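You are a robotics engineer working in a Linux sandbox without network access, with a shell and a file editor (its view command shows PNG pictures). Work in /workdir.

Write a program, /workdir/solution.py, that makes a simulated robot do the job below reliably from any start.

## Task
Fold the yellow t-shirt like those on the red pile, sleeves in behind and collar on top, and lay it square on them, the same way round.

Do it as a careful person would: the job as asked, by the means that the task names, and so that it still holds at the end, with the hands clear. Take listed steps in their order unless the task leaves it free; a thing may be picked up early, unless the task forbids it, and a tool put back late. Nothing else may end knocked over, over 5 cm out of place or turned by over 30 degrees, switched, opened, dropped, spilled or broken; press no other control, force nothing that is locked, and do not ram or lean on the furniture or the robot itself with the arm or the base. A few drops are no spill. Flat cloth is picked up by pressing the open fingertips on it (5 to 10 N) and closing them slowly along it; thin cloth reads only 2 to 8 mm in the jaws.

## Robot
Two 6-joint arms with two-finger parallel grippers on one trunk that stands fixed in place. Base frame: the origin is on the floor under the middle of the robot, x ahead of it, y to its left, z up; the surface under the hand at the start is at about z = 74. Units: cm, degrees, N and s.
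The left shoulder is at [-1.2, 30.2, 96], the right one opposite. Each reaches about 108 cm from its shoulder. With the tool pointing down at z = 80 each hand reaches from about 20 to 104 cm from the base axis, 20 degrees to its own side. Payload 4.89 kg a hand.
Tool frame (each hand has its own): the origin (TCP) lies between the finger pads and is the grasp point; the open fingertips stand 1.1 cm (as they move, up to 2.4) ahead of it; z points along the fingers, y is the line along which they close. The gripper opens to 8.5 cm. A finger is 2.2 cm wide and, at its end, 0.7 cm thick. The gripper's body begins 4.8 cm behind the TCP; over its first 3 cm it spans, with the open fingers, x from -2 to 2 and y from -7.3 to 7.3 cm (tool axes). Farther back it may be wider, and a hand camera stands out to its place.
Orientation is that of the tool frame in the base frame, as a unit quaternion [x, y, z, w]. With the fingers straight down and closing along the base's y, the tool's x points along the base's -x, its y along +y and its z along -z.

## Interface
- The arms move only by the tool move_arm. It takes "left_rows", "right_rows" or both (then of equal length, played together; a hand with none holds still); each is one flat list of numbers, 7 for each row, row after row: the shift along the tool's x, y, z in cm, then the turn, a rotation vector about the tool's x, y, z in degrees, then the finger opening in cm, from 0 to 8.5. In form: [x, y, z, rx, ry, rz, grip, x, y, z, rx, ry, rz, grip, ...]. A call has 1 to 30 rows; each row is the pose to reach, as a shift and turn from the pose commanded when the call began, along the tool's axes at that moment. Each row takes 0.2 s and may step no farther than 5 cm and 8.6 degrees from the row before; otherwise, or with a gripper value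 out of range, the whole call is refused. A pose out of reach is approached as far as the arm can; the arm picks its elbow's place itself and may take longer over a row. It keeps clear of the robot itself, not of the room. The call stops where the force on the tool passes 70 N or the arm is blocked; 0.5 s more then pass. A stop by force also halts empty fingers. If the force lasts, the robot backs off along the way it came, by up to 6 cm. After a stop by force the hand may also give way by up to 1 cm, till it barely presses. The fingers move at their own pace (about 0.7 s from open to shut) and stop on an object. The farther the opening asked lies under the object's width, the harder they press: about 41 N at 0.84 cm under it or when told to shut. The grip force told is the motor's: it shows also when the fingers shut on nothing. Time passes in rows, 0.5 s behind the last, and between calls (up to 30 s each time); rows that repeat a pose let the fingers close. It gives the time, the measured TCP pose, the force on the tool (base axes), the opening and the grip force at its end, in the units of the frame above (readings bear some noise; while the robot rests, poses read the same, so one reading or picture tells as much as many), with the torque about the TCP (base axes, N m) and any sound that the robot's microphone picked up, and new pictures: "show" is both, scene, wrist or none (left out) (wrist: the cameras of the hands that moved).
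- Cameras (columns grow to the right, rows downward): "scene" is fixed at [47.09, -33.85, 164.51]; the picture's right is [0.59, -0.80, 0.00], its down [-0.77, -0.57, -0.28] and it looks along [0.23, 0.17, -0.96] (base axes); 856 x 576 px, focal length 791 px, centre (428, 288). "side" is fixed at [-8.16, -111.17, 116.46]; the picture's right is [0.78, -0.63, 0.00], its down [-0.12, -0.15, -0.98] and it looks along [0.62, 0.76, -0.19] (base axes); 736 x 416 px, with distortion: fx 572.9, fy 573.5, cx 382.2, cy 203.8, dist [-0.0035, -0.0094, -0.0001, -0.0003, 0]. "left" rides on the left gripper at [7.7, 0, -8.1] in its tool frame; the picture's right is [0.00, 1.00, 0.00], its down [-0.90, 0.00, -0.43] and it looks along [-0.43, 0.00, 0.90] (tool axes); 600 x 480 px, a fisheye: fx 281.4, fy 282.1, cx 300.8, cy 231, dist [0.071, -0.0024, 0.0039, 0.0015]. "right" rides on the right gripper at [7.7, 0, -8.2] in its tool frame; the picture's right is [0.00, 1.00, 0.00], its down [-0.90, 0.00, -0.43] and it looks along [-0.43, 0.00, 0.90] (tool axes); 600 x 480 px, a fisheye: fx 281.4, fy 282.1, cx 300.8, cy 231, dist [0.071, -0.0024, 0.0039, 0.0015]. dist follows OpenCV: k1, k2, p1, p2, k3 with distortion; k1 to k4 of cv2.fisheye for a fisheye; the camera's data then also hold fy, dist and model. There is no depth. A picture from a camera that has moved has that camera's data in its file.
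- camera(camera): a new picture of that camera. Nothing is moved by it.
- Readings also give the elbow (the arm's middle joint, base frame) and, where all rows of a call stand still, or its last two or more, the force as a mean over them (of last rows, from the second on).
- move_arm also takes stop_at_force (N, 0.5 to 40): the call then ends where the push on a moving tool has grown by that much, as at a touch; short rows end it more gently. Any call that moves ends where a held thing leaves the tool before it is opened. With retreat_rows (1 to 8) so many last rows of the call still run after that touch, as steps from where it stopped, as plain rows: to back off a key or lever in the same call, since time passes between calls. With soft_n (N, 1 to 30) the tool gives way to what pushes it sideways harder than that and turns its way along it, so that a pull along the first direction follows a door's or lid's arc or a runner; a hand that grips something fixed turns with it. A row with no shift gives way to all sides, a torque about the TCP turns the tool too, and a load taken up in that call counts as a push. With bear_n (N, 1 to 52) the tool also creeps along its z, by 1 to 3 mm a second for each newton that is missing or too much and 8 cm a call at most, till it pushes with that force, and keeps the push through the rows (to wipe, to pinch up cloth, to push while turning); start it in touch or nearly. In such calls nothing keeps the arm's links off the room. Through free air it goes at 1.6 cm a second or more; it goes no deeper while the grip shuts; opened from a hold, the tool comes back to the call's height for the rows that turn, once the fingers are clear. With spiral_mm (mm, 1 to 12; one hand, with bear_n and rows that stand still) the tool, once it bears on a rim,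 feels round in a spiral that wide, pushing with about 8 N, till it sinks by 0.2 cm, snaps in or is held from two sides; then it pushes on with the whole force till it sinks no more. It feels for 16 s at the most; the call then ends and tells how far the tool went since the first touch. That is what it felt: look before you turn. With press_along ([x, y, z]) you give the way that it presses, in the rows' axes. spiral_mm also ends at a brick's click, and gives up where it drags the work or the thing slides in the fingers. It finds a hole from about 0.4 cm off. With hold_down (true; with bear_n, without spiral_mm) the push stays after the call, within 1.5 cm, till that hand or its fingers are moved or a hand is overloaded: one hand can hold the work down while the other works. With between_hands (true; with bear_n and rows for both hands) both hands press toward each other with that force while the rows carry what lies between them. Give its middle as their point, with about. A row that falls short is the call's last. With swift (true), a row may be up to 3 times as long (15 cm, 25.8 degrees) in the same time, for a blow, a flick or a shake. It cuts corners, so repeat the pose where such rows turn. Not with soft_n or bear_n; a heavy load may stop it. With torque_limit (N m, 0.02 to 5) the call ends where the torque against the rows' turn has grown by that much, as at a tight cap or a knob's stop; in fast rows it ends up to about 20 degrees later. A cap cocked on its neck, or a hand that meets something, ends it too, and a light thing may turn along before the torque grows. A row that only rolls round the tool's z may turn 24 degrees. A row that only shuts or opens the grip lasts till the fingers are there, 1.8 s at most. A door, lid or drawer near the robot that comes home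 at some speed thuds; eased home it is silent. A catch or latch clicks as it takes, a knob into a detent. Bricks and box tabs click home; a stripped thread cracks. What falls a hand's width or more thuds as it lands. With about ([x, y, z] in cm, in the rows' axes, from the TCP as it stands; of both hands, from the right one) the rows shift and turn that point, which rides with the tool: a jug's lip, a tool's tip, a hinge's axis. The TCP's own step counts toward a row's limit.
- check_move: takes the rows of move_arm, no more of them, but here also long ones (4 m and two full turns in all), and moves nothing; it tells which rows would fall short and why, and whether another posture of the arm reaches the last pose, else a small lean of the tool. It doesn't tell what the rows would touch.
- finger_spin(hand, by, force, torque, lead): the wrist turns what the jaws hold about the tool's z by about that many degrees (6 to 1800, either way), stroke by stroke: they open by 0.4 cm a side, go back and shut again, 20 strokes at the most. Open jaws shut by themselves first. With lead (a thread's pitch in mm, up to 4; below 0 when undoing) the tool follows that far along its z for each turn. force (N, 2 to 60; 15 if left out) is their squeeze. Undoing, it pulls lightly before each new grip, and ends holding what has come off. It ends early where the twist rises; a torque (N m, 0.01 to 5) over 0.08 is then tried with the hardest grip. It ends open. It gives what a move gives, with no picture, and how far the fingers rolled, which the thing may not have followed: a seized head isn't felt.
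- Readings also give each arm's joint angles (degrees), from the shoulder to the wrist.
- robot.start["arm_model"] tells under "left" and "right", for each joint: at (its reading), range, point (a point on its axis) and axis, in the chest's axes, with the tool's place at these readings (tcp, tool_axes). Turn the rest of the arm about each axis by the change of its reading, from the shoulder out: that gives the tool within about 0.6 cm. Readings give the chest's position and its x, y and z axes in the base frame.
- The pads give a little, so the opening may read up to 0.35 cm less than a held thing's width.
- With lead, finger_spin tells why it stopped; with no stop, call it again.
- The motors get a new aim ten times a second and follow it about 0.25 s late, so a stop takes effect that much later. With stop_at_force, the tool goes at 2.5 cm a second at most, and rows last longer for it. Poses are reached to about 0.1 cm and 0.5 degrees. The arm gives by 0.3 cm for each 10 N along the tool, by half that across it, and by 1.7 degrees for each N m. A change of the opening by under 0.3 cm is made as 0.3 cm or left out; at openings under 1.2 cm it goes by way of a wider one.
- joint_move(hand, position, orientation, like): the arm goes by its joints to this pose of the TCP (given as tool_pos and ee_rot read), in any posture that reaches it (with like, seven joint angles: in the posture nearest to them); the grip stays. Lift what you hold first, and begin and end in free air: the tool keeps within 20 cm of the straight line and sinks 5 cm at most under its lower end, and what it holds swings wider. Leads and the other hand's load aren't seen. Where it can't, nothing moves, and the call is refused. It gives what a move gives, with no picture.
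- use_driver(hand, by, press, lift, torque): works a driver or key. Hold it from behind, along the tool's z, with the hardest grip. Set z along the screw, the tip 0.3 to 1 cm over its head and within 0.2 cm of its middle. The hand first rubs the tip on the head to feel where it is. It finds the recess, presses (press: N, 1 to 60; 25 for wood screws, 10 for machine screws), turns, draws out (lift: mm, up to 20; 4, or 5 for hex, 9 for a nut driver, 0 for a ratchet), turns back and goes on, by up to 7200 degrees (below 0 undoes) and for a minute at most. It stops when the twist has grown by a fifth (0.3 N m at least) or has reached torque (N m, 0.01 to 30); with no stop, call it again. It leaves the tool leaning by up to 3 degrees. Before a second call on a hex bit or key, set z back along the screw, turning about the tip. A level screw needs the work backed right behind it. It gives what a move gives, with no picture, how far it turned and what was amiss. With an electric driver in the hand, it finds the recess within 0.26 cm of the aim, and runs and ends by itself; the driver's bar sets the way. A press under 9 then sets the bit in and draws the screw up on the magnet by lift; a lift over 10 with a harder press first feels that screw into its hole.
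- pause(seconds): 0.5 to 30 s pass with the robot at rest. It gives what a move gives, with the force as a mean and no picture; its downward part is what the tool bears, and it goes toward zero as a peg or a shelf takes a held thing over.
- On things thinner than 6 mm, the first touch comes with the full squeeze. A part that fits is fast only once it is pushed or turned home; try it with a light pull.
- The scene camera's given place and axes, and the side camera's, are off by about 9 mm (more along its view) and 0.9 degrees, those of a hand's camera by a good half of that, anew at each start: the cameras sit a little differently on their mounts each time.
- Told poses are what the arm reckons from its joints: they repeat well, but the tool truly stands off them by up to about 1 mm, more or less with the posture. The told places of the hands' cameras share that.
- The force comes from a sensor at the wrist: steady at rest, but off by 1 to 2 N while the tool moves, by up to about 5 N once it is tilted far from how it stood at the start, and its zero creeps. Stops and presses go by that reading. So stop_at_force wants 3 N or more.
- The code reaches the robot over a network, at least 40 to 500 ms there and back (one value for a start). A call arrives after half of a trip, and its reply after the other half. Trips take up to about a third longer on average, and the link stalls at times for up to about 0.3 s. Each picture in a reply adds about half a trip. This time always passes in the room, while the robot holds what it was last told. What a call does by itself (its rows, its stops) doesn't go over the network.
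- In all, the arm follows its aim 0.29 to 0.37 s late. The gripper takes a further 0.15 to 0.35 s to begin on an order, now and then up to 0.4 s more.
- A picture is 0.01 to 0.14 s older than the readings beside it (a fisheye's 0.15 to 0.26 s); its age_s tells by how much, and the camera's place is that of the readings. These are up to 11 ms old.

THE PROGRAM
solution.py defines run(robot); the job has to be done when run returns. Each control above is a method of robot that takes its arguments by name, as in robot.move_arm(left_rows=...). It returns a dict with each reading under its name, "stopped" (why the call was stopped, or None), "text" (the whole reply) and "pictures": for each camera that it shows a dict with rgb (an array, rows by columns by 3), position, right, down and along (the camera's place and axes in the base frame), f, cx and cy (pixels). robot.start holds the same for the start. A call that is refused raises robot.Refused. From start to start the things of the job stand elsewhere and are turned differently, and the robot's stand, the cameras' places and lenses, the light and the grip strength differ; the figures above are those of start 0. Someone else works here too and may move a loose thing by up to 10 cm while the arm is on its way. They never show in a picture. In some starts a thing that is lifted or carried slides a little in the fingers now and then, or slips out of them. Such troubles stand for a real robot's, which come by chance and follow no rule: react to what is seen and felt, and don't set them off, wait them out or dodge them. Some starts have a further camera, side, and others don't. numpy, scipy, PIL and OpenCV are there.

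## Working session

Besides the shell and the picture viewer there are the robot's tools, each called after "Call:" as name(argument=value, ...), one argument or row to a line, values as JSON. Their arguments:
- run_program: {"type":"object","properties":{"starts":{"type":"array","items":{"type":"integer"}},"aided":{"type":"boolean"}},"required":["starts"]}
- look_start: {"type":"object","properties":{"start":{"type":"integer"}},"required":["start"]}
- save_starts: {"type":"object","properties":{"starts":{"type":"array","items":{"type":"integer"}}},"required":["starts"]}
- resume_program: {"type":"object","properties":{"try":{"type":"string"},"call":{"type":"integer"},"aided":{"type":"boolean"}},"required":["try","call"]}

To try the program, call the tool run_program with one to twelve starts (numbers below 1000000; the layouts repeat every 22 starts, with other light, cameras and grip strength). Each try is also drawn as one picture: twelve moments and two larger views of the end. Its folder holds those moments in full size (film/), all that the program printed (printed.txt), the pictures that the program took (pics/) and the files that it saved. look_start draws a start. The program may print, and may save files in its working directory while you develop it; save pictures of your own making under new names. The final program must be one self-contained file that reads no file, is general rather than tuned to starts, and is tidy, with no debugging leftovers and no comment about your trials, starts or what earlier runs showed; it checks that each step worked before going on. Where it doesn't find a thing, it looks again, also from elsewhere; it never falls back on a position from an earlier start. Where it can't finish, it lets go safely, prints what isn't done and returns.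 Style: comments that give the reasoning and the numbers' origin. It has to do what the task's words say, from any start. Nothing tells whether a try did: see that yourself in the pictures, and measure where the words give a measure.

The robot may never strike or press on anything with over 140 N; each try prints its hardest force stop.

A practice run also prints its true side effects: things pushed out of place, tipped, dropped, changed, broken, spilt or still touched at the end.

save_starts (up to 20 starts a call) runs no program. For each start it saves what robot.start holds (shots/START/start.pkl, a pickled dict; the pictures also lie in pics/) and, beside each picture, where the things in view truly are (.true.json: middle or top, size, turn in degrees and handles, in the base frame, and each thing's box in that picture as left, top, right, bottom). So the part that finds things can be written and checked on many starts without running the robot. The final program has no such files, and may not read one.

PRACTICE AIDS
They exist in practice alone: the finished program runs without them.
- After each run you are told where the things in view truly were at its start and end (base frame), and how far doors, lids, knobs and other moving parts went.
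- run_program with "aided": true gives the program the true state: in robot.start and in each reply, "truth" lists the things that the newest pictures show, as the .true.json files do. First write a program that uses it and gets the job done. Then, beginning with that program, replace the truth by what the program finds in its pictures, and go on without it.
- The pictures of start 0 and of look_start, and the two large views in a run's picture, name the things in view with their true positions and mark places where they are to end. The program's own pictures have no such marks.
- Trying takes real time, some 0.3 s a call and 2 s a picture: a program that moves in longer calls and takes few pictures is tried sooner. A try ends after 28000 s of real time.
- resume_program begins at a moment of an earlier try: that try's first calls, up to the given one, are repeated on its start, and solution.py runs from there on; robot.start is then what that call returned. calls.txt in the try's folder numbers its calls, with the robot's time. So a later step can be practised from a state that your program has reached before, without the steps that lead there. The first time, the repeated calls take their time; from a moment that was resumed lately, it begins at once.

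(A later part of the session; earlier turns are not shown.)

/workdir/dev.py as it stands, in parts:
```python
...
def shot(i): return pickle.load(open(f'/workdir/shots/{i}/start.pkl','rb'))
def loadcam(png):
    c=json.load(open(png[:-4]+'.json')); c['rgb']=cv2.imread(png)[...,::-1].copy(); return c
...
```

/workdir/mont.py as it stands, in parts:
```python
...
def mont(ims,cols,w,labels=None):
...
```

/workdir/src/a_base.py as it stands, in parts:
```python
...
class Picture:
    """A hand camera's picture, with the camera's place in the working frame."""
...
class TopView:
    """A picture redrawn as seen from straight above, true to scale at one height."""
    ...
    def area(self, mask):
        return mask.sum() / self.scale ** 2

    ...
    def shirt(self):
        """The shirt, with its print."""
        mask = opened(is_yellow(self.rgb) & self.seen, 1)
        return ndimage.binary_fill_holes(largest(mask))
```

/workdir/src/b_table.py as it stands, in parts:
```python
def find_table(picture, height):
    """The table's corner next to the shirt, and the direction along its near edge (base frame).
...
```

```bash
cd /workdir && ls -la . src runs && cat src/a_base.py
```

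```text
.:
total 64
drwxr-xr-x  9 agent agent 4096 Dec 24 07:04 .
drwxr-xr-x 22 root  root  4096 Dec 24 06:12 ..
drwxr-xr-x  2 agent agent 4096 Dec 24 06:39 __pycache__
-rw-r--r--  1 agent agent  461 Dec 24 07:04 dev.py
-rw-r--r--  1 agent agent  397 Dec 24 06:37 kin.py
-rw-r--r--  1 agent agent 2901 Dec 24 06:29 lib.py
-rw-r--r--  1 agent agent  871 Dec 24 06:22 mont.py
drwxr-xr-x  2 agent agent 4096 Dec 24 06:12 pics
drwxr-xr-x 18 agent agent 4096 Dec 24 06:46 runs
drwxr-xr-x 26 agent agent 4096 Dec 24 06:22 shots
-rw-r--r--  1 agent agent 2151 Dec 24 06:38 solution.py
drwxr-xr-x  2 agent agent 4096 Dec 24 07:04 src
drwxr-xr-x  3 agent agent 4096 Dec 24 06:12 start0
drwxr-xr-x  2 agent agent 4096 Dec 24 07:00 v
-rw-r--r--  1 agent agent 5468 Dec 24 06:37 xlib.py

runs:
total 72
drwxr-xr-x 18 agent agent 4096 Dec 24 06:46 .
drwxr-xr-x  9 agent agent 4096 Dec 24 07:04 ..
drwxr-xr-x  4 agent agent 4096 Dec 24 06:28 003_start0
drwxr-xr-x  4 agent agent 4096 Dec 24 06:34 004_start0
drwxr-xr-x  4 agent agent 4096 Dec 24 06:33 004_start22
drwxr-xr-x  4 agent agent 4096 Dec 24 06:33 004_start44
drwxr-xr-x  4 agent agent 4096 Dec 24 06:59 005_start0
drwxr-xr-x  4 agent agent 4096 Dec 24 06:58 005_start1
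drwxr-xr-x  4 agent agent 4096 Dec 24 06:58 005_start12
drwxr-xr-x  4 agent agent 4096 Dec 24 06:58 005_start13
drwxr-xr-x  4 agent agent 4096 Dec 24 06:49 005_start17
drwxr-xr-x  4 agent agent 4096 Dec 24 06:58 005_start21
drwxr-xr-x  4 agent agent 4096 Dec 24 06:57 005_start22
drwxr-xr-x  4 agent agent 4096 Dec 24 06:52 005_start3
drwxr-xr-x  4 agent agent 4096 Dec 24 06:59 005_start4
drwxr-xr-x  4 agent agent 4096 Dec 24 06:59 005_start6
drwxr-xr-x  4 agent agent 4096 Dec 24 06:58 005_start7
drwxr-xr-x  4 agent agent 4096 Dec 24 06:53 005_start8

src:
total 28
drwxr-xr-x 2 agent agent  4096 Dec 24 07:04 .
drwxr-xr-x 9 agent agent  4096 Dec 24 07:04 ..
-rw-r--r-- 1 agent agent 14643 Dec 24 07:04 a_base.py
-rw-r--r-- 1 agent agent  1689 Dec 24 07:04 b_table.py
import math

import cv2
import numpy as np
from scipy import ndimage
from scipy.spatial.transform import Rotation

UP = np.array([0.0, 0.0, 1.0])
OPEN = 8.5          # the gripper's widest opening
TIP = 2.4           # shut fingertips stand this far ahead of the TCP
FINGER = 1.1        # half a finger's width
ROW_S = 0.2         # a row's duration


class Trouble(Exception):
    """A step did not work; the message says which."""


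def unit(x):
    x = np.asarray(x, float)
    return x / max(np.linalg.norm(x), 1e-9)


def norm(x):
    return float(np.linalg.norm(x))


def heading(degrees):
    a = math.radians(degrees)
    return np.array([math.cos(a), math.sin(a)])


def angle_of(d):
    return math.degrees(math.atan2(d[1], d[0]))


def left_of(d):
    return np.array([-d[1], d[0]])


def at(xy, z):
    return np.array([xy[0], xy[1], z], float)


def leaning(tilt, toward):
    """The fingers' direction when they lean from straight down toward a heading."""
    t = math.radians(tilt)
    return at(unit(toward[:2]) * math.sin(t), -math.cos(t))


# ---------------------------------------------------------------- arms

class Arm:
    """One arm's geometry, in the working frame.

    A pose is 7 numbers: the TCP, the fingers' direction, and the roll of the
    last joint. Interpolating these never winds that joint past its stop.
    """

    ROLL_LIMIT = 168.0   # the joint stops at 175

    def __init__(self, name, model, chest, chest_axes):
        self.name = name
        point = np.array(model["point"]) @ chest_axes + chest
        axis = np.array(model["axis"]) @ chest_axes
        tcp = np.array(model["tcp"]) @ chest_axes + chest
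        side = unit(axis[1])

        def in_plane(d):
            return norm(d - side * (d @ side))

        self.foot = self.base = point[0]
        self.upper = in_plane(point[3] - point[1])
        self.fore = in_plane(point[4] - point[3])
        self.hand = abs((point[5] - tcp) @ unit(axis[6]))
        wrist = tcp + unit(point[6] - tcp) * self.hand
        self.link = in_plane(wrist - point[4])
        self.offset = float((wrist - point[0]) @ side)

    def chain(self, p, fingers):
        """The last link's direction, the forearm's end, and its distance from the shoulder."""
        wrist = p - fingers * self.hand
        d = wrist - self.base
        r = max(norm(d[:2]), abs(self.offset) + 1)
        ahead = heading(angle_of(d) - math.degrees(math.asin(self.offset / r)))
        side = at(left_of(ahead), 0)
        link = unit(np.cross(fingers, side))
        end = wrist - link * self.link - side * self.offset
        return link, end, norm(end - self.base)

    def spare(self, p, fingers):
        """How much farther the arm could stretch."""
        return self.upper + self.fore - self.chain(p, fingers)[2]

    def axes(self, pose):
        z = unit(pose[3:6])
        link = self.chain(pose[:3], z)[0]
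        r = math.radians(pose[6])
        x = -(link * math.cos(r) + np.cross(link, z) * math.sin(r))
        return np.column_stack([x, np.cross(z, x), z])

    def roll(self, p, fingers, front):
        """The roll that turns the hand's front (the side away from its camera) toward `front`."""
        link = self.chain(p, fingers)[0]
        return math.degrees(math.atan2(front @ np.cross(link, fingers), front @ link))

    def pose(self, p, fingers=-UP, front=None, near=None):
        """With `near`, the fingers may swap places: the roll nearest to it is taken."""
        p, fingers = np.asarray(p, float), unit(fingers)
        roll = 0.0 if front is None else self.roll(p, fingers, np.resize(np.r_[front, 0.0], 3))
        if near is not None:
            roll += 180 * round((near - roll) / 180)
            if abs(roll) > self.ROLL_LIMIT:
                roll -= math.copysign(180, roll)
        return np.r_[p, fingers, np.clip(roll, -self.ROLL_LIMIT, self.ROLL_LIMIT)]

    def lean(self, p, toward=None, least=0, spare=1.5):
        """The most upright direction of the fingers with which the arm reaches p."""
        p = np.asarray(p, float)
        toward = p - self.base if toward is None else toward
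        options = [leaning(t, toward) for t in range(least, 81, 4)]
        for fingers in options:
            if self.spare(p, fingers) >= spare:
                return fingers
        return max(options, key=lambda f: self.spare(p, f))


class Rig:
    """The robot, seen from a working frame that is later laid on the table's corner."""

    def __init__(self, robot):
        self.robot = robot
        self.now = robot.start
        chest, axes = np.array(self.now["chest position"]), np.array(self.now["chest axes"])
        self.arms = {h: Arm(h, robot.start["arm_model"][h], chest, axes) for h in ("left", "right")}
        self.left, self.right = self.arms["left"], self.arms["right"]
        self.grip = {h: OPEN if self.width(h) > 1.5 else 0.0 for h in self.arms}
        self.set_frame(np.zeros(3), np.eye(3))

    def set_frame(self, origin, axes):
        self.origin, self.frame = origin, axes
        for arm in self.arms.values():
            arm.base = (arm.foot - origin) @ axes

    def width(self, hand):
        return self.now[hand + "_grip_width"]

    def force(self, hand):
        return np.array(self.now[hand + "_ft_force"]) @ self.frame

    def tcp(self, hand):
        return (np.array(self.now[hand + "_tool_pos"]) - self.origin) @ self.frame

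    def axes(self, hand):
        return self.frame.T @ Rotation.from_quat(self.now[hand + "_ee_rot"]).as_matrix()

    def pose(self, hand):
        p, axes = self.tcp(hand), self.axes(hand)
        return np.r_[p, axes[:, 2], self.arms[hand].roll(p, axes[:, 2], -axes[:, 0])]

    def picture(self, hand, fresh=False):
        reply = self.now
        if fresh or hand not in (reply.get("pictures") or {}):
            reply = self.robot.camera(camera=hand)
        return Picture(reply["pictures"][hand], self.origin, self.frame)

    def plan(self):
        return Plan(self)


class Plan:
    """A sequence of moves, sent in as few calls as possible."""

    def __init__(self, rig):
        self.rig = rig
        self.state = {h: np.r_[rig.pose(h), rig.grip[h]] for h in rig.arms}
        self.legs = []
        self.used = set()

    def pose(self, hand):
        return self.state[hand][:7].copy()

    def go(self, left=None, right=None, speed=22.0, ease=1, grip=None):
        """Pass through the poses, both hands in step.

        `ease` averages the path over so many rows. That rounds its corners, and
        over 6 rows (a hanging shirt's period of 1.3 s) it leaves no swing.
        """
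        ways = {h: np.atleast_2d(w) for h, w in (("left", left), ("right", right)) if w is not None}
        self.used |= set(ways)
        rows = {h: [s[:7]] for h, s in self.state.items()}
        for i in range(max(len(w) for w in ways.values())):
            goals = {h: ways[h][min(i, len(ways[h]) - 1)] if h in ways else rows[h][-1] for h in rows}
            count = max(self._count(h, rows[h][-1], goals[h], speed) for h in ways)
            for h in rows:
                rows[h] += list(np.linspace(rows[h][-1], goals[h], count + 1)[1:])
        leg = {}
        for h in rows:
            path = np.array([rows[h][0]] * (ease - 1) + rows[h][1:] + [rows[h][-1]] * (ease - 1))
            path = np.array([path[i:i + ease].mean(0) for i in range(len(path) - ease + 1)])
            opening = grip if grip is not None and h in ways else self.state[h][7]
            leg[h] = np.c_[path, np.full(len(path), opening)]
        return self._add(leg)

    def _count(self, hand, a, b, speed):
        """Rows needed to keep under the speed and under a row's limit of 5 cm and 8.6 degrees."""
        arm = self.rig.arms[hand]
        turns = Rotation.from_matrix([arm.axes(x) for x in np.linspace(a, b, 9)])
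        turn = 8 * np.degrees((turns[:-1].inv() * turns[1:]).magnitude()).max()
        return max(1, math.ceil(norm(b[:3] - a[:3]) / min(speed * ROW_S, 4.7)), math.ceil(turn / 7.8))

    def grip(self, **openings):
        """A row that only works the fingers lasts until they are there."""
        self.used |= set(openings)
        return self._add({h: np.r_[s[:7], openings.get(h, s[7])][None] for h, s in self.state.items()})

    def wait(self, rows):
        return self._add({h: np.tile(s, (rows, 1)) for h, s in self.state.items()})

    def _add(self, leg):
        self.legs.append(leg)
        self.state = {h: leg[h][-1] for h in leg}
        return self

    def run(self, look=False, **options):
        """Returns why the robot stopped early, or None."""
        calls = []
        for leg in self.legs:
            for i in range(0, len(leg["left"]), 30):
                part = {h: leg[h][i:i + 30] for h in leg}
                if calls and len(calls[-1]["left"]) + len(part["left"]) <= 30:
                    calls[-1] = {h: np.vstack([calls[-1][h], part[h]]) for h in part}
                else:
                    calls.append(part)
        rig = self.rig
        for call in calls:
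            arguments = dict(options, **{h + "_rows": self._rows(h, call[h]) for h in self.used})
            if look and call is calls[-1]:
                arguments["show"] = "wrist"
            rig.now = rig.robot.move_arm(**arguments)
            for h in self.used:
                rig.grip[h] = float(call[h][0 if rig.now["stopped"] else -1, 7])
            if rig.now["stopped"]:
                return rig.now["stopped"]
        return None

    def _rows(self, hand, path):
        """Rows from the measured pose; a step over the limit is cut short and made up by the next."""
        p, axes = self.rig.tcp(hand), self.rig.axes(hand)
        shift, turn, rows = np.zeros(3), Rotation.identity(), []
        for pose in path:
            step = (pose[:3] - p) @ axes - shift
            shift = shift + step * min(1.0, 4.95 / max(norm(step), 1e-9))
            goal = Rotation.from_matrix(axes.T @ self.rig.arms[hand].axes(pose))
            step = (turn.inv() * goal).as_rotvec(degrees=True)
            turn = turn * Rotation.from_rotvec(step * min(1.0, 8.3 / max(norm(step), 1e-9)), degrees=True)
            rows += [*shift, *turn.as_rotvec(degrees=True), pose[7]]
        return [round(float(x), 3) for x in rows]


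# ---------------------------------------------------------------- pictures

class Picture:
    """A hand camera's picture, with the camera's place in the working frame."""

    def __init__(self, data, origin, frame):
        self.rgb = np.ascontiguousarray(data["rgb"], np.uint8)
        self.place = (np.array(data["position"]) - origin) @ frame
        self.axes = frame.T @ np.column_stack([data["right"], data["down"], data["along"]])
        self.focal = np.array([data["f"], data.get("fy", data["f"])])
        self.centre = np.array([data["cx"], data["cy"]])
        self.theta = np.linspace(0, 1.5, 301)
        self.radius = self.theta * np.polyval([*np.array(data["dist"])[::-1], 1], self.theta ** 2)

    def pixels(self, points):
        d = (points - self.place) @ self.axes
        r = np.hypot(d[..., 0], d[..., 1]) + 1e-9
        scale = np.interp(np.arctan2(r, d[..., 2]), self.theta, self.radius) / r
        return d[..., :2] * scale[..., None] * self.focal + self.centre

    def rays(self, pixels):
        d = (np.asarray(pixels, float) - self.centre) / self.focal
        r = np.hypot(d[..., 0], d[..., 1]) + 1e-9
        theta = np.interp(r, self.radius, self.theta)
        return np.concatenate([d * (np.sin(theta) / r)[..., None], np.cos(theta)[..., None]], -1) @ self.axes.T

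    def clear(self):
        """Pixels inside the lens's circle that the open fingers don't cover."""
        rows, cols = np.indices(self.rgb.shape[:2])
        x, y = (cols - self.centre[0]) / self.focal[0], (rows - self.centre[1]) / self.focal[1]
        # The open fingertips show 0.2 to 0.3 rad under the centre and 0.37 rad to each side.
        return (np.hypot(x, y) < 1.15) & ((y < 0.16) | ((abs(x) < 0.3) & (y < 0.55)))


def hsv(rgb):
    """Hue in degrees from -90 to 270 (so red is in one piece), saturation and value from 0 to 1."""
    h, s, v = cv2.split(cv2.cvtColor(rgb.astype(np.float32) / 255, cv2.COLOR_RGB2HSV))
    return (h + 90) % 360 - 90, s, v


def is_yellow(rgb):
    """The shirt's hue is about 44 degrees; wood's is under 35, and it is paler."""
    h, s, v = hsv(cv2.GaussianBlur(rgb, (0, 0), 0.7))
    return (h > 33) & (h < 62) & (s > 0.42) & (v > 0.08)


def is_red(rgb):
    h, s, v = hsv(cv2.GaussianBlur(rgb, (0, 0), 0.7))
    return (h > -15) & (h < 19) & (s > 0.33) & (v > 0.1)


def disc(radius):
    size = 2 * int(round(radius)) + 1
    return cv2.getStructuringElement(cv2.MORPH_ELLIPSE, (size, size))


def opened(mask, radius):
    return cv2.morphologyEx(mask.astype(np.uint8), cv2.MORPH_OPEN, disc(radius)) > 0


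def closed(mask, radius):
    return cv2.morphologyEx(mask.astype(np.uint8), cv2.MORPH_CLOSE, disc(radius)) > 0


def largest(mask):
    labels, count = ndimage.label(mask)
    if count == 0:
        return mask
    return labels == 1 + np.argmax(np.bincount(labels.ravel())[1:])


class TopView:
    """A picture redrawn as seen from straight above, true to scale at one height."""

    def __init__(self, picture, low, high, z=0.0, scale=5.0):
        self.picture, self.low, self.z, self.scale = picture, np.array(low, float), z, scale
        cols, rows = np.ceil((np.array(high) - self.low) * scale).astype(int)
        self.grid = self.points(np.stack(np.meshgrid(np.arange(cols), np.arange(rows)), -1))
        source = picture.pixels(np.dstack([self.grid, np.full((rows, cols), z)])).astype(np.float32)
        self.rgb = cv2.remap(picture.rgb, source, None, cv2.INTER_CUBIC)
        self.seen = cv2.remap(picture.clear().astype(np.uint8), source, None, cv2.INTER_NEAREST) > 0

    def points(self, cells):
        return self.low + np.asarray(cells, float) / self.scale

    def cells(self, points):
        return (np.asarray(points, float) - self.low) * self.scale

    def sample(self, image, points):
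        cells = self.cells(points)
        return ndimage.map_coordinates(np.asarray(image, np.float32), [cells[..., 1], cells[..., 0]], order=1)

    def area(self, mask):
        return mask.sum() / self.scale ** 2

    def outline(self, mask):
        contours = cv2.findContours(mask.astype(np.uint8), cv2.RETR_EXTERNAL, cv2.CHAIN_APPROX_NONE)[0]
        return self.points(max(contours, key=len)[:, 0]) if contours else np.zeros((0, 2))

    def shirt(self):
        """The shirt, with its print."""
        mask = opened(is_yellow(self.rgb) & self.seen, 1)
        return ndimage.binary_fill_holes(largest(mask))
```

```bash
cd /workdir && cat src/b_table.py dev.py lib.py mont.py xlib.py solution.py
```

```text
def find_table(picture, height):
    """The table's corner next to the shirt, and the direction along its near edge (base frame).

    The top is greener than the floor and the wall; both edges are found as
    the straight lines over which that steps up most.
    """
    view = TopView(picture, picture.place[:2] - 90, picture.place[:2] + 90, height, 2.0)
    shirt = view.shirt()
    if view.area(shirt) < 60:
        return None
    middle = view.grid[shirt].mean(0)
    r, g, b = cv2.split(cv2.GaussianBlur(view.rgb, (0, 0), 0.6).astype(np.float32) + 8)
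    green = (g - 0.75 * r - 0.25 * b) / g
    plain = view.seen & ~ndimage.binary_dilation(shirt | opened(is_red(view.rgb), 5), iterations=3)
    green = np.clip(green - np.median(green[plain & ndimage.binary_dilation(shirt, iterations=12)]), -0.12, 0.02)
    offsets = np.arange(-55, 0, 0.5)

    def edge(inward, span):
        points = middle + offsets[:, None, None] * inward + span[None, :, None] * left_of(inward)
        values, valid = view.sample(green, points), view.sample(plain, points) > 0.99
        steps = np.where(valid[6:] & valid[:-6], values[6:] - values[:-6], 0).mean(1)
        steps = ndimage.gaussian_filter1d(steps, 2)
        return steps.max(), offsets[3 + steps.argmax()]

    ahead = angle_of(middle)
    _, angle = max((edge(heading(a), np.arange(-70, 15))[0], a) for a in ahead + np.arange(-60, 30, 1.0))
    inward = heading(angle)
    along = -left_of(inward)
    near_step, near = edge(inward, np.arange(-40, 15))
    end_step, end = edge(along, np.arange(near + 3, near + 45))
    if min(near_step, end_step) < 0.012:
        return None
    return middle + near * inward + end * along, along
import glob,os,json,pickle,numpy as np,cv2
def source(): return ''.join(open(f).read() for f in sorted(glob.glob('/workdir/src/*.py')))
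exec(compile(source(),'main','exec'),globals())
def shot(i): return pickle.load(open(f'/workdir/shots/{i}/start.pkl','rb'))
def loadcam(png):
    c=json.load(open(png[:-4]+'.json')); c['rgb']=cv2.imread(png)[...,::-1].copy(); return c
def save(f,rgb): cv2.imwrite(f,np.ascontiguousarray(rgb[...,::-1]))
from mont import mont
import numpy as np, cv2, pickle, json
def project(cam,P):
    P=np.asarray(P,float); d=P-np.asarray(cam['position'])
    x=d@np.asarray(cam['right']); y=d@np.asarray(cam['down']); z=d@np.asarray(cam['along'])
    f=cam['f']; fy=cam.get('fy',f)
    if cam.get('model')=='fisheye':
        r=np.hypot(x,y)+1e-9; t=np.arctan2(r,z); k=cam['dist']
        td=t*(1+k[0]*t**2+k[1]*t**4+k[2]*t**6+k[3]*t**8)
        u=f*td*x/r+cam['cx']; v=fy*td*y/r+cam['cy']
        bad=t>1.3
    else:
        zz=np.maximum(z,1e-3); a=x/zz;b=y/zz
        if 'dist' in cam:
            k1,k2,p1,p2,k3=cam['dist']; r2=np.minimum(a*a+b*b,1.5); g=1+k1*r2+k2*r2**2+k3*r2**3
            a,b=a*g+2*p1*a*b+p2*(r2+2*a*a), b*g+p1*(r2+2*b*b)+2*p2*a*b
        u=f*a+cam['cx']; v=fy*b+cam['cy']; bad=z<=0
    return np.stack([np.where(bad,-1e4,u),np.where(bad,-1e4,v)],-1)
def top(cam,z=74,x0=-10,x1=150,y0=-140,y1=40,s=4):
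    # image up = +x, image left = +y
    X,Y=np.meshgrid(x1-np.arange(int((x1-x0)*s))/s,y1-np.arange(int((y1-y0)*s))/s,indexing='ij')
    uv=project(cam,np.stack([X,Y,np.full_like(X,z)],-1)).astype(np.float32)
    return cv2.remap(cam['rgb'],uv[...,0],uv[...,1],cv2.INTER_LINEAR)
def grid(im,x0=-10,x1=150,y0=-140,y1=40,s=4,step=20):
    im=im.copy()
    for x in range(-200,200,step):
        r=int((x1-x)*s); cv2.line(im,(0,r),(im.shape[1],r),(255,255,255),1); cv2.putText(im,str(x),(2,r-2),0,0.4,(0,255,255),1)
    for y in range(-200,200,step):
        c=int((y1-y)*s); cv2.line(im,(c,0),(c,im.shape[0]),(255,255,255),1); cv2.putText(im,str(y),(c+2,12),0,0.4,(0,255,255),1)
    return im
def shot(i): return pickle.load(open(f'/workdir/shots/{i}/start.pkl','rb'))
def loadcam(png):
    c=json.load(open(png[:-4]+'.json')); c['rgb']=cv2.imread(png)[...,::-1].copy(); return c
def save(f,rgb): cv2.imwrite(f,np.ascontiguousarray(rgb[...,::-1]))
O=np.array([85.,2.]); U=np.array([-1,-1])/2**.5; V=np.array([1,-1])/2**.5
def B(u,v,z=74): 
    u=np.asarray(u,float);v=np.asarray(v,float)
    return np.stack([O[0]+u*U[0]+v*V[0],O[1]+u*U[1]+v*V[1],z+0*u],-1)
def T(p): p=np.asarray(p,float); d=p[...,:2]-O; return np.stack([d@U,d@V],-1)
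def ttop(cam,z=74,u0=-10,u1=150,v0=-30,v1=90,s=5,g=10):
    uu,vv=np.meshgrid(u0+np.arange(int((u1-u0)*s))/s,v1-np.arange(int((v1-v0)*s))/s)
    uv=project(cam,B(uu,vv,z)).astype(np.float32)
    im=cv2.remap(cam['rgb'],uv[...,0],uv[...,1],cv2.INTER_CUBIC)
    if g:
        ov=im.copy()
        for u in range(-200,200,g):
            c=int((u-u0)*s); cv2.line(ov,(c,0),(c,im.shape[0]),(255,255,255),1)
        for v in range(-200,200,g):
            r=int((v1-v)*s); cv2.line(ov,(0,r),(im.shape[1],r),(255,255,255),1)
        im=cv2.addWeighted(im,.75,ov,.25,0)
        for u in range(-200,200,g):
            cv2.putText(im,str(u),(int((u-u0)*s)+2,im.shape[0]-4),0,0.35,(0,255,255),1)
            cv2.putText(im,str(u),(2,int((v1-u)*s)-2),0,0.35,(0,255,255),1)
    return im
import cv2,numpy as np,sys
def mont(ims,cols,w,labels=None):
    out=[]
    h=int(w*ims[0].shape[0]/ims[0].shape[1])
    for i,im in enumerate(ims):
        s=min(w/im.shape[1],h/im.shape[0])
        r=cv2.resize(im,None,fx=s,fy=s,interpolation=cv2.INTER_AREA if s<1 else cv2.INTER_CUBIC)[:h,:w]
        t=np.zeros((h,w,3),np.uint8); t[:r.shape[0],:r.shape[1]]=r
        if labels: cv2.putText(t,str(labels[i]),(4,16),0,0.5,(255,0,255),1,cv2.LINE_AA)
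        out.append(t)
    while len(out)%cols: out.append(np.zeros_like(out[0]))
    return np.vstack([np.hstack(out[i:i+cols]) for i in range(0,len(out),cols)])
if __name__=='__main__':
    o,cols,w=sys.argv[1],int(sys.argv[2]),int(sys.argv[3])
    fs=sys.argv[4:]
    cv2.imwrite(o,mont([cv2.imread(f) for f in fs],cols,w,['/'.join([x for x in f.split('/') if x not in('pics','shots','tries')])[-28:-4] for f in fs]))
import numpy as np, cv2, pickle, json, time
from scipy.spatial.transform import Rotation as Rot
def project(cam,P):
    P=np.asarray(P,float); d=P-np.asarray(cam['position'])
    x=d@np.asarray(cam['right']); y=d@np.asarray(cam['down']); z=d@np.asarray(cam['along'])
    f=cam['f']; fy=cam.get('fy',f)
    if cam.get('model')=='fisheye':
        r=np.hypot(x,y)+1e-9; t=np.arctan2(r,z); k=cam['dist']
        td=t*(1+k[0]*t**2+k[1]*t**4+k[2]*t**6+k[3]*t**8)
        u=f*td*x/r+cam['cx']; v=fy*td*y/r+cam['cy']
        bad=t>1.3
    else:
        zz=np.maximum(z,1e-3); a=x/zz;b=y/zz
        u=f*a+cam['cx']; v=fy*b+cam['cy']; bad=z<=0
    return np.stack([np.where(bad,-1e4,u),np.where(bad,-1e4,v)],-1)
def down(yaw=0,tilt=0,az=0):
    """tool pointing down, turned by yaw about base z, then leaned by tilt so that the fingers point toward azimuth az"""
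    R=Rot.from_euler('z',yaw,degrees=True)*Rot.from_quat([0,1,0,0])
    a=np.radians(az)
    return Rot.from_rotvec(np.radians(tilt)*np.array([np.sin(a),-np.cos(a),0]))*R
class Bot:
    def __init__(s,robot):
        s.r=robot; s.s=robot.start; s.grip={h:min(8.5,s.s[h+'_grip_width']) if s.s[h+'_grip_width']>1.5 else 0.0 for h in('left','right')}; s.t0=time.time()
    def pose(s,h): return np.array(s.s[h+'_tool_pos'],float),Rot.from_quat(s.s[h+'_ee_rot'])
    def rep(s,tag,hs):
        print(tag,'t=%.1f'%s.s['time_s'],'rt=%.0f'%(time.time()-s.t0),s.s['stopped'],*[f"{h} {s.s[h+'_tool_pos']} F{s.s[h+'_ft_force']} w{s.s[h+'_grip_width']} q{s.s[h+'_joint angles']}" for h in hs])
        for t in s.s.get('truth',[]) or []:
            if 'yellow' in t['name']: print('   ',{k:v for k,v in t.items() if k not in('box','name')})
    def go(s,left=None,right=None,step=4.5,rstep=8.0,hold=0,**kw):
        """each hand: list of waypoints (pos, R, grip) ; None entries keep the value"""
        W={h:w if isinstance(w,list) else [w] for h,w in(('left',left),('right',right)) if w is not None}
        n=max(len(w) for w in W.values())
        cur={h:(*s.pose(h),s.grip[h]) for h in W}; path={h:[] for h in W}
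        for i in range(n):
            nx={}
            for h in W:
                w=tuple(W[h][min(i,len(W[h])-1)])+(None,None)
                nx[h]=(cur[h][0] if w[0] is None else np.array(w[0],float),cur[h][1] if w[1] is None else w[1],cur[h][2] if w[2] is None else w[2])
            k=max(max(np.linalg.norm(nx[h][0]-cur[h][0])/step,np.degrees((nx[h][1]*cur[h][1].inv()).magnitude())/rstep) for h in W)
            k=max(1,int(np.ceil(k)))
            for h in W:
                rv=(nx[h][1]*cur[h][1].inv()).as_rotvec()
                for j in range(1,k+1):
                    a=j/k; path[h].append((cur[h][0]*(1-a)+nx[h][0]*a,Rot.from_rotvec(rv*a)*cur[h][1],nx[h][2]))
            cur=nx
        for h in W: path[h]+= [path[h][-1]]*hold
        s.play(path,**kw)
    def play(s,path,**kw):
        N=len(next(iter(path.values())))
        show=kw.pop('show',None)
        for a in range(0,N,30):
            args=dict(kw)
            for h in path:
                p,R=s.pose(h); rows=[]
                for q,Q,g in path[h][a:a+30]:
                    rows+=[*R.inv().apply(q-p),*np.degrees((R.inv()*Q).as_rotvec()),g]
                    s.grip[h]=g
                args[h+'_rows']=[round(float(x),3) for x in rows]
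            if show and a+30>=N: args['show']=show
            s.s=s.r.move_arm(**args); s.rep('move',path)
            if s.s['stopped']: print(s.s['text']); break
    def cam(s,c):
        r=s.r.camera(camera=c)
        for t in r.get('truth',[]) or []:
            if 'yellow' in t['name']: print('   ',c,{k:v for k,v in t.items() if k not in('box','name')})
        return r['pictures'][c]
O=np.array([85.,2.]); U=np.array([-1,-1])/2**.5; V=np.array([1,-1])/2**.5
def B(u,v,z=74): return np.array([*(O+u*U+v*V),z])
def Tt(p): p=np.asarray(p,float); d=p[...,:2]-O; return np.stack([d@U,d@V],-1)
def frame(z,x):
    z=np.array(z,float); z/=np.linalg.norm(z); x=np.array(x,float); x=x-z*(x@z); x/=np.linalg.norm(x)
    return Rot.from_matrix(np.c_[x,np.cross(z,x),z])
class Arm:
    def __init__(s,m,chest=(0,0,96)):
        k=[0,1,3,4,5,6]
        s.at=np.radians(np.array(m['at'])[k]); s.lim=np.radians(np.array(m['range'])[k])
        s.pt=np.array(m['point'])[k]+chest; s.ax=np.array(m['axis'])[k]; s.ax/=np.linalg.norm(s.ax,axis=1)[:,None]
        s.tcp=np.array(m['tcp'])+chest; s.R=Rot.from_matrix(np.array(m['tool_axes']).T).as_matrix()
    def fk(s,q):
        E=Rot.from_rotvec(s.ax*(q-s.at)[:,None]).as_matrix(); R=np.eye(3); t=np.zeros(3); P=[];A=[]
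        for i in range(6):
            P.append(R@s.pt[i]+t); A.append(R@s.ax[i]); t=t+R@(s.pt[i]-E[i]@s.pt[i]); R=R@E[i]
        return R@s.tcp+t,R@s.R,np.array(P),np.array(A)
    def ik(s,p,R,q,n=40):
        R=R.as_matrix(); q=np.array(q,float)
        for i in range(n):
            x,Q,P,A=s.fk(q); e=np.r_[p-x,20*Rot.from_matrix(R@Q.T).as_rotvec()]
            if np.linalg.norm(e)<.02: break
            J=np.c_[np.cross(A,x-P),20*A].T
            d=J.T@np.linalg.solve(J@J.T+np.eye(6)*1.0,e); d*=min(1,.3/np.abs(d).max())
            q=np.clip(q+d,s.lim[:,0],s.lim[:,1])
        return q,np.linalg.norm(e)
def TD(u,v,z): return np.array([*(u*U+v*V),z])
def tf(z,x): return frame(TD(*z),TD(*x))
def variant():
    import os,re
    m=re.search(r'start(\d+)',os.getcwd()); return int(m.group(1)) if m else None
def truth(r):
    for t in r.get('truth',[]) or []:
        if 'yellow' in t['name']: return t
import sys,os; sys.path.insert(0,'/workdir')
from xlib import *
def tl(t):
    s,c=np.sin(np.radians(t)),np.cos(np.radians(t)); return tf((0,s,-c),(0,-c,-s))
def run(robot):
    b=Bot(robot)
    print('case',os.getcwd(),time.time())
    t=truth(robot.start)
    S=np.array(t['own_corners'][3]); c=np.array(t['centre'])
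    d=(S-c)[:2]; d/=np.linalg.norm(d); yaw=np.degrees(np.arctan2(d[1],d[0]))
    p=np.array([*(S[:2]-0.8*d),76.1])
    R=down(yaw)
    if np.hypot(p[0]-6,p[1]+42)>88: R=down(yaw,25,10); p+=[-1,0,0]
    b.go(right=[(p+[0,0,12],R,4)],left=[(B(42,-25,104),tl(75))],show='wrist')
    b.go(right=[(p+[0,0,3],R,4),(p,R,4),(None,None,0)],hold=1)
    H=B(46,11,136)
    b.go(right=[(p+[0,0,25],None,0),(H,down(yaw),0)],hold=3,show='wrist')
    t=truth(robot.camera(camera='left'))
    e=np.array(t['own_corners'][0])-H; a=np.degrees(np.arctan2(e[1],e[0])); turn=(135-a+180)%360-180
    q7=b.s['right_joint angles'][6]
    if q7-turn>170: turn+=360
    if q7-turn<-170: turn-=360
    print('turn',turn)
    n=int(abs(turn)//60)+1
    b.go(right=[(H,down(yaw+turn*(i+1)/n),0) for i in range(n)],hold=4,rstep=20)
    t=truth(robot.camera(camera='left'))
    G=np.array(t['own_corners'][0]); R=tl(75); z=R.apply([0,0,1])
    b.go(left=[(G-8*z,R,6)],show='wrist')
    G=np.array(truth(b.s)['own_corners'][0])
    b.go(left=[(G+0.0*z,R,6),(None,None,0)],show='wrist')
    yw=yaw+turn; yw=-45+180*np.round((yw+45)/180)
    if b.s['right_joint angles'][6]-(yw-yaw-turn)<-160: yw-=180
    if b.s['right_joint angles'][6]-(yw-yaw-turn)>150: yw+=180
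    RR=lambda t: down(yw,t,30)
    def both(u,z,t=30,gap=35.5): return (B(u,5,z),tl(60 if z>100 else 45),0),(B(u-9.5,5+gap,z),RR(t),0)
    L,Rr=both(54,126)
    b.go(left=L,right=Rr,hold=3,show='both',step=3)
    b.cam('side')
    W=[both(54,122),both(48,112),both(40,100),both(32,90),both(24,83,38),both(20,80,42)]
    b.go(left=[w[0] for w in W],right=[w[1] for w in W],step=3,show='both')
    b.go(left=[(None,None,4),(B(24,-8,95),tl(45),4),(B(40,-30,105),tl(45),4)],right=[(None,None,4),(B(25,30,95),None,4),(B(50,20,125),down(yw,20,45),8.5)],show='both')
    b.cam('side')
    print(time.time())
```

View /workdir/runs/003_start0/pics/001_right.png

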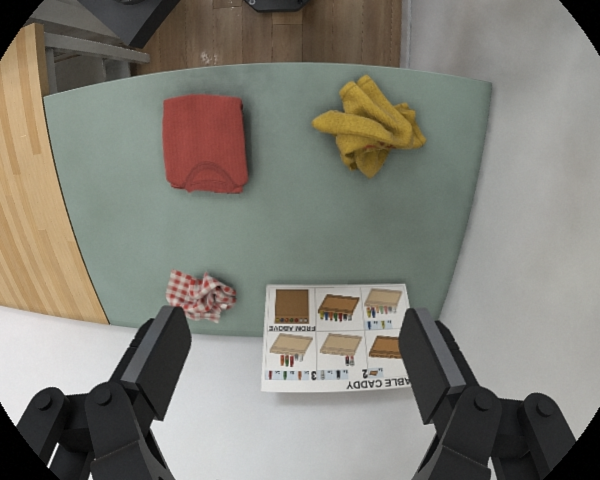

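View /workdir/start0/pics/000_scene.png

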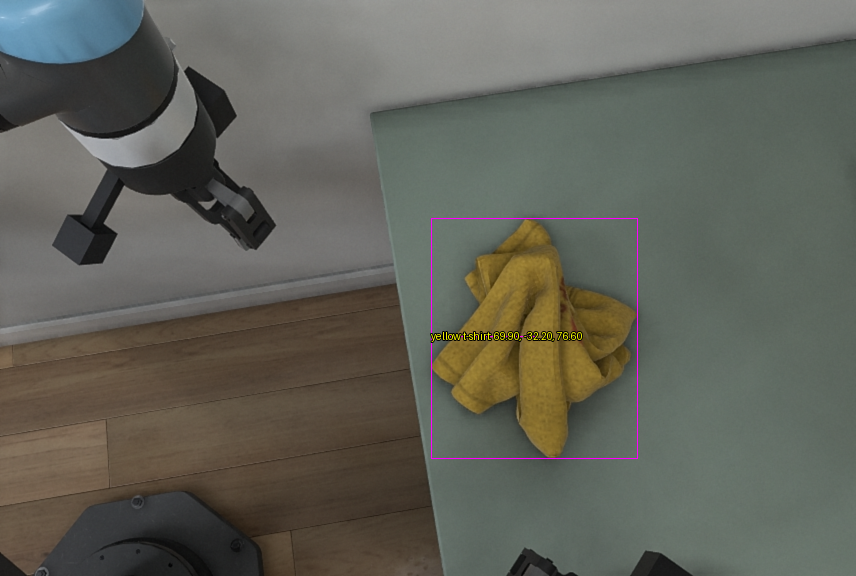

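View /workdir/runs/005_start0/film.png

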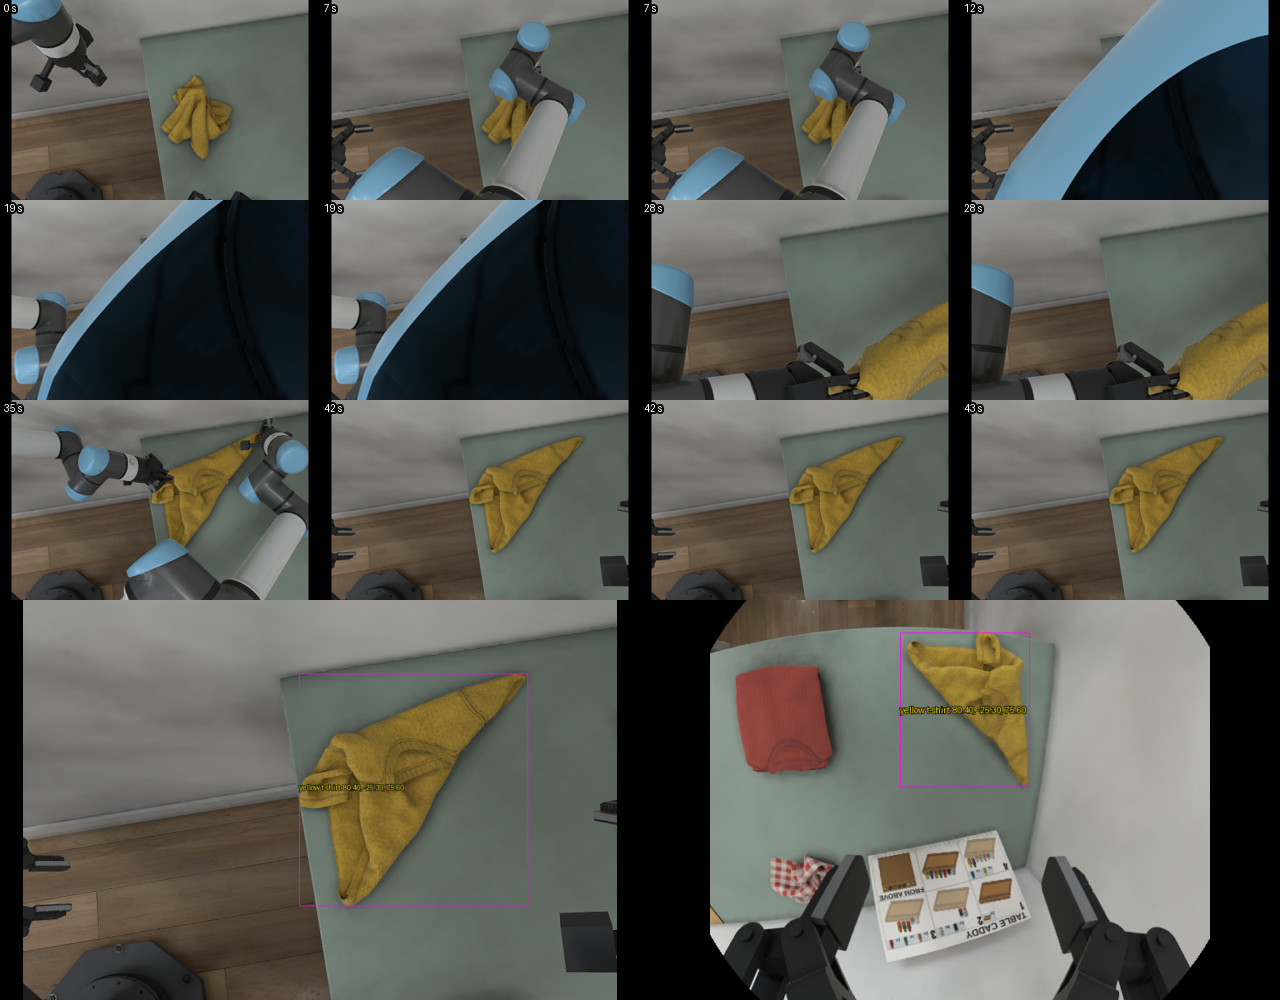

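```bash
cd /workdir && cat > t1.py <<'E'
from dev import *
ims=[]
for src in ['runs/003_start0/pics/001_right.png']:
    c=loadcam(src); print({k:v for k,v in c.items() if k!='rgb'})
    P=Picture(c,np.zeros(3),np.eye(3)); print(find_table(P,74))
for i in range(0,6):
    s=shot(i)
    for h in('left','right'):
        P=Picture(s['pictures'][h],np.zeros(3),np.eye(3))
        v=TopView(P,P.place[:2]-90,P.place[:2]+90,74,2.0)
        print(i,h,v.area(v.shirt()),find_table(P,74))
        im=v.rgb.copy(); im[~v.seen]//=3
        ims.append(im[...,::-1])
cv2.imwrite('v/a.png',mont(ims,4,360))
print(shot(0).keys()); print(shot(0)['text'][:1500])
E
python3 t1.py
```

```text
{'position': [54.55, -39.56, 143.11], 'right': [0.7063, 0.7079, 0.002], 'down': [0.6393, -0.6388, 0.428], 'along': [0.3043, -0.301, -0.9037], 'f': 281.4, 'cx': 300.8, 'cy': 231.0, 'fy': 282.1, 'dist': [0.071, -0.0024, 0.0039, 0.0015], 'model': 'fisheye', 'age_s': 0.186}
(array([82.47303394,  2.53461961]), array([-0.70574148, -0.70846945]))
0 left 327.0 (array([81.98513234,  2.83455178]), array([-0.71307784, -0.70108487]))
0 right 204.5 None
1 left 296.0 (array([80.64657728,  3.38670877]), array([-0.70115373, -0.71301013]))
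1 right 163.25 None
2 left 166.25 (array([84.48245524,  5.60144638]), array([-0.7200332 , -0.69393961]))
2 right 214.5 None
3 left 59.75 None
3 right 348.0 None
4 left 226.75 (array([80.39046026,  3.17692229]), array([-0.71010143, -0.70409939]))
4 right 204.0 None
5 left 122.75 (array([81.75280283,  3.30475373]), array([-0.70846376, -0.7057472 ]))
5 right 33.0 None
dict_keys(['stopped', 'text', 'time_s', 'left_tool_pos', 'left_ee_rot', 'left_ft_force', 'left_moment', 'left_grip_width', 'left_grip_force', 'left_joint angles', 'left_elbow', 'right_tool_pos', 'right_ee_rot', 'right_ft_force', 'right_moment', 'right_grip_width', 'right_grip_force', 'right_joint angles', 'right_elbow', 'chest position', 'chest axes', 'pictures', 'arm_model'])
time_s: 0.0
left_tool_pos: [55.84, -4.37, 104.85]
left_ee_rot: [0.0, 1.0, 0.001, -0.001]
left_ft_force: [0.0, 0.0, 0.0]
left_moment: [0.0, 0.0, 0.0]
left_grip_width: 8.53
left_grip_force: 0.1
left_joint angles: [31.6, 25.1, 0.0, 72.9, 97.8, 90.1, 31.6]
left_elbow: [21.01, 32.02, 134.5]
right_tool_pos: [47.7, -47.15, 103.45]
right_ee_rot: [-0.001, 1.0, -0.001, 0.001]
right_ft_force: [0.0, 0.0, 0.0]
right_moment: [0.0, 0.0, 0.0]
right_grip_width: 8.53
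right_grip_force: 0.1
right_joint angles: [-25.6, -11.0, 0.0, 115.9, 105.0, 90.0, -25.7]
right_elbow: [-1.01, -37.9, 137.7]
chest position: [-0.01, 0.01, 96.0]
chest axes: [[1.0, 0.0004, 0.0], [-0.0004, 1.0, 0.0], [0.0, 0.0, 1.0]]
```

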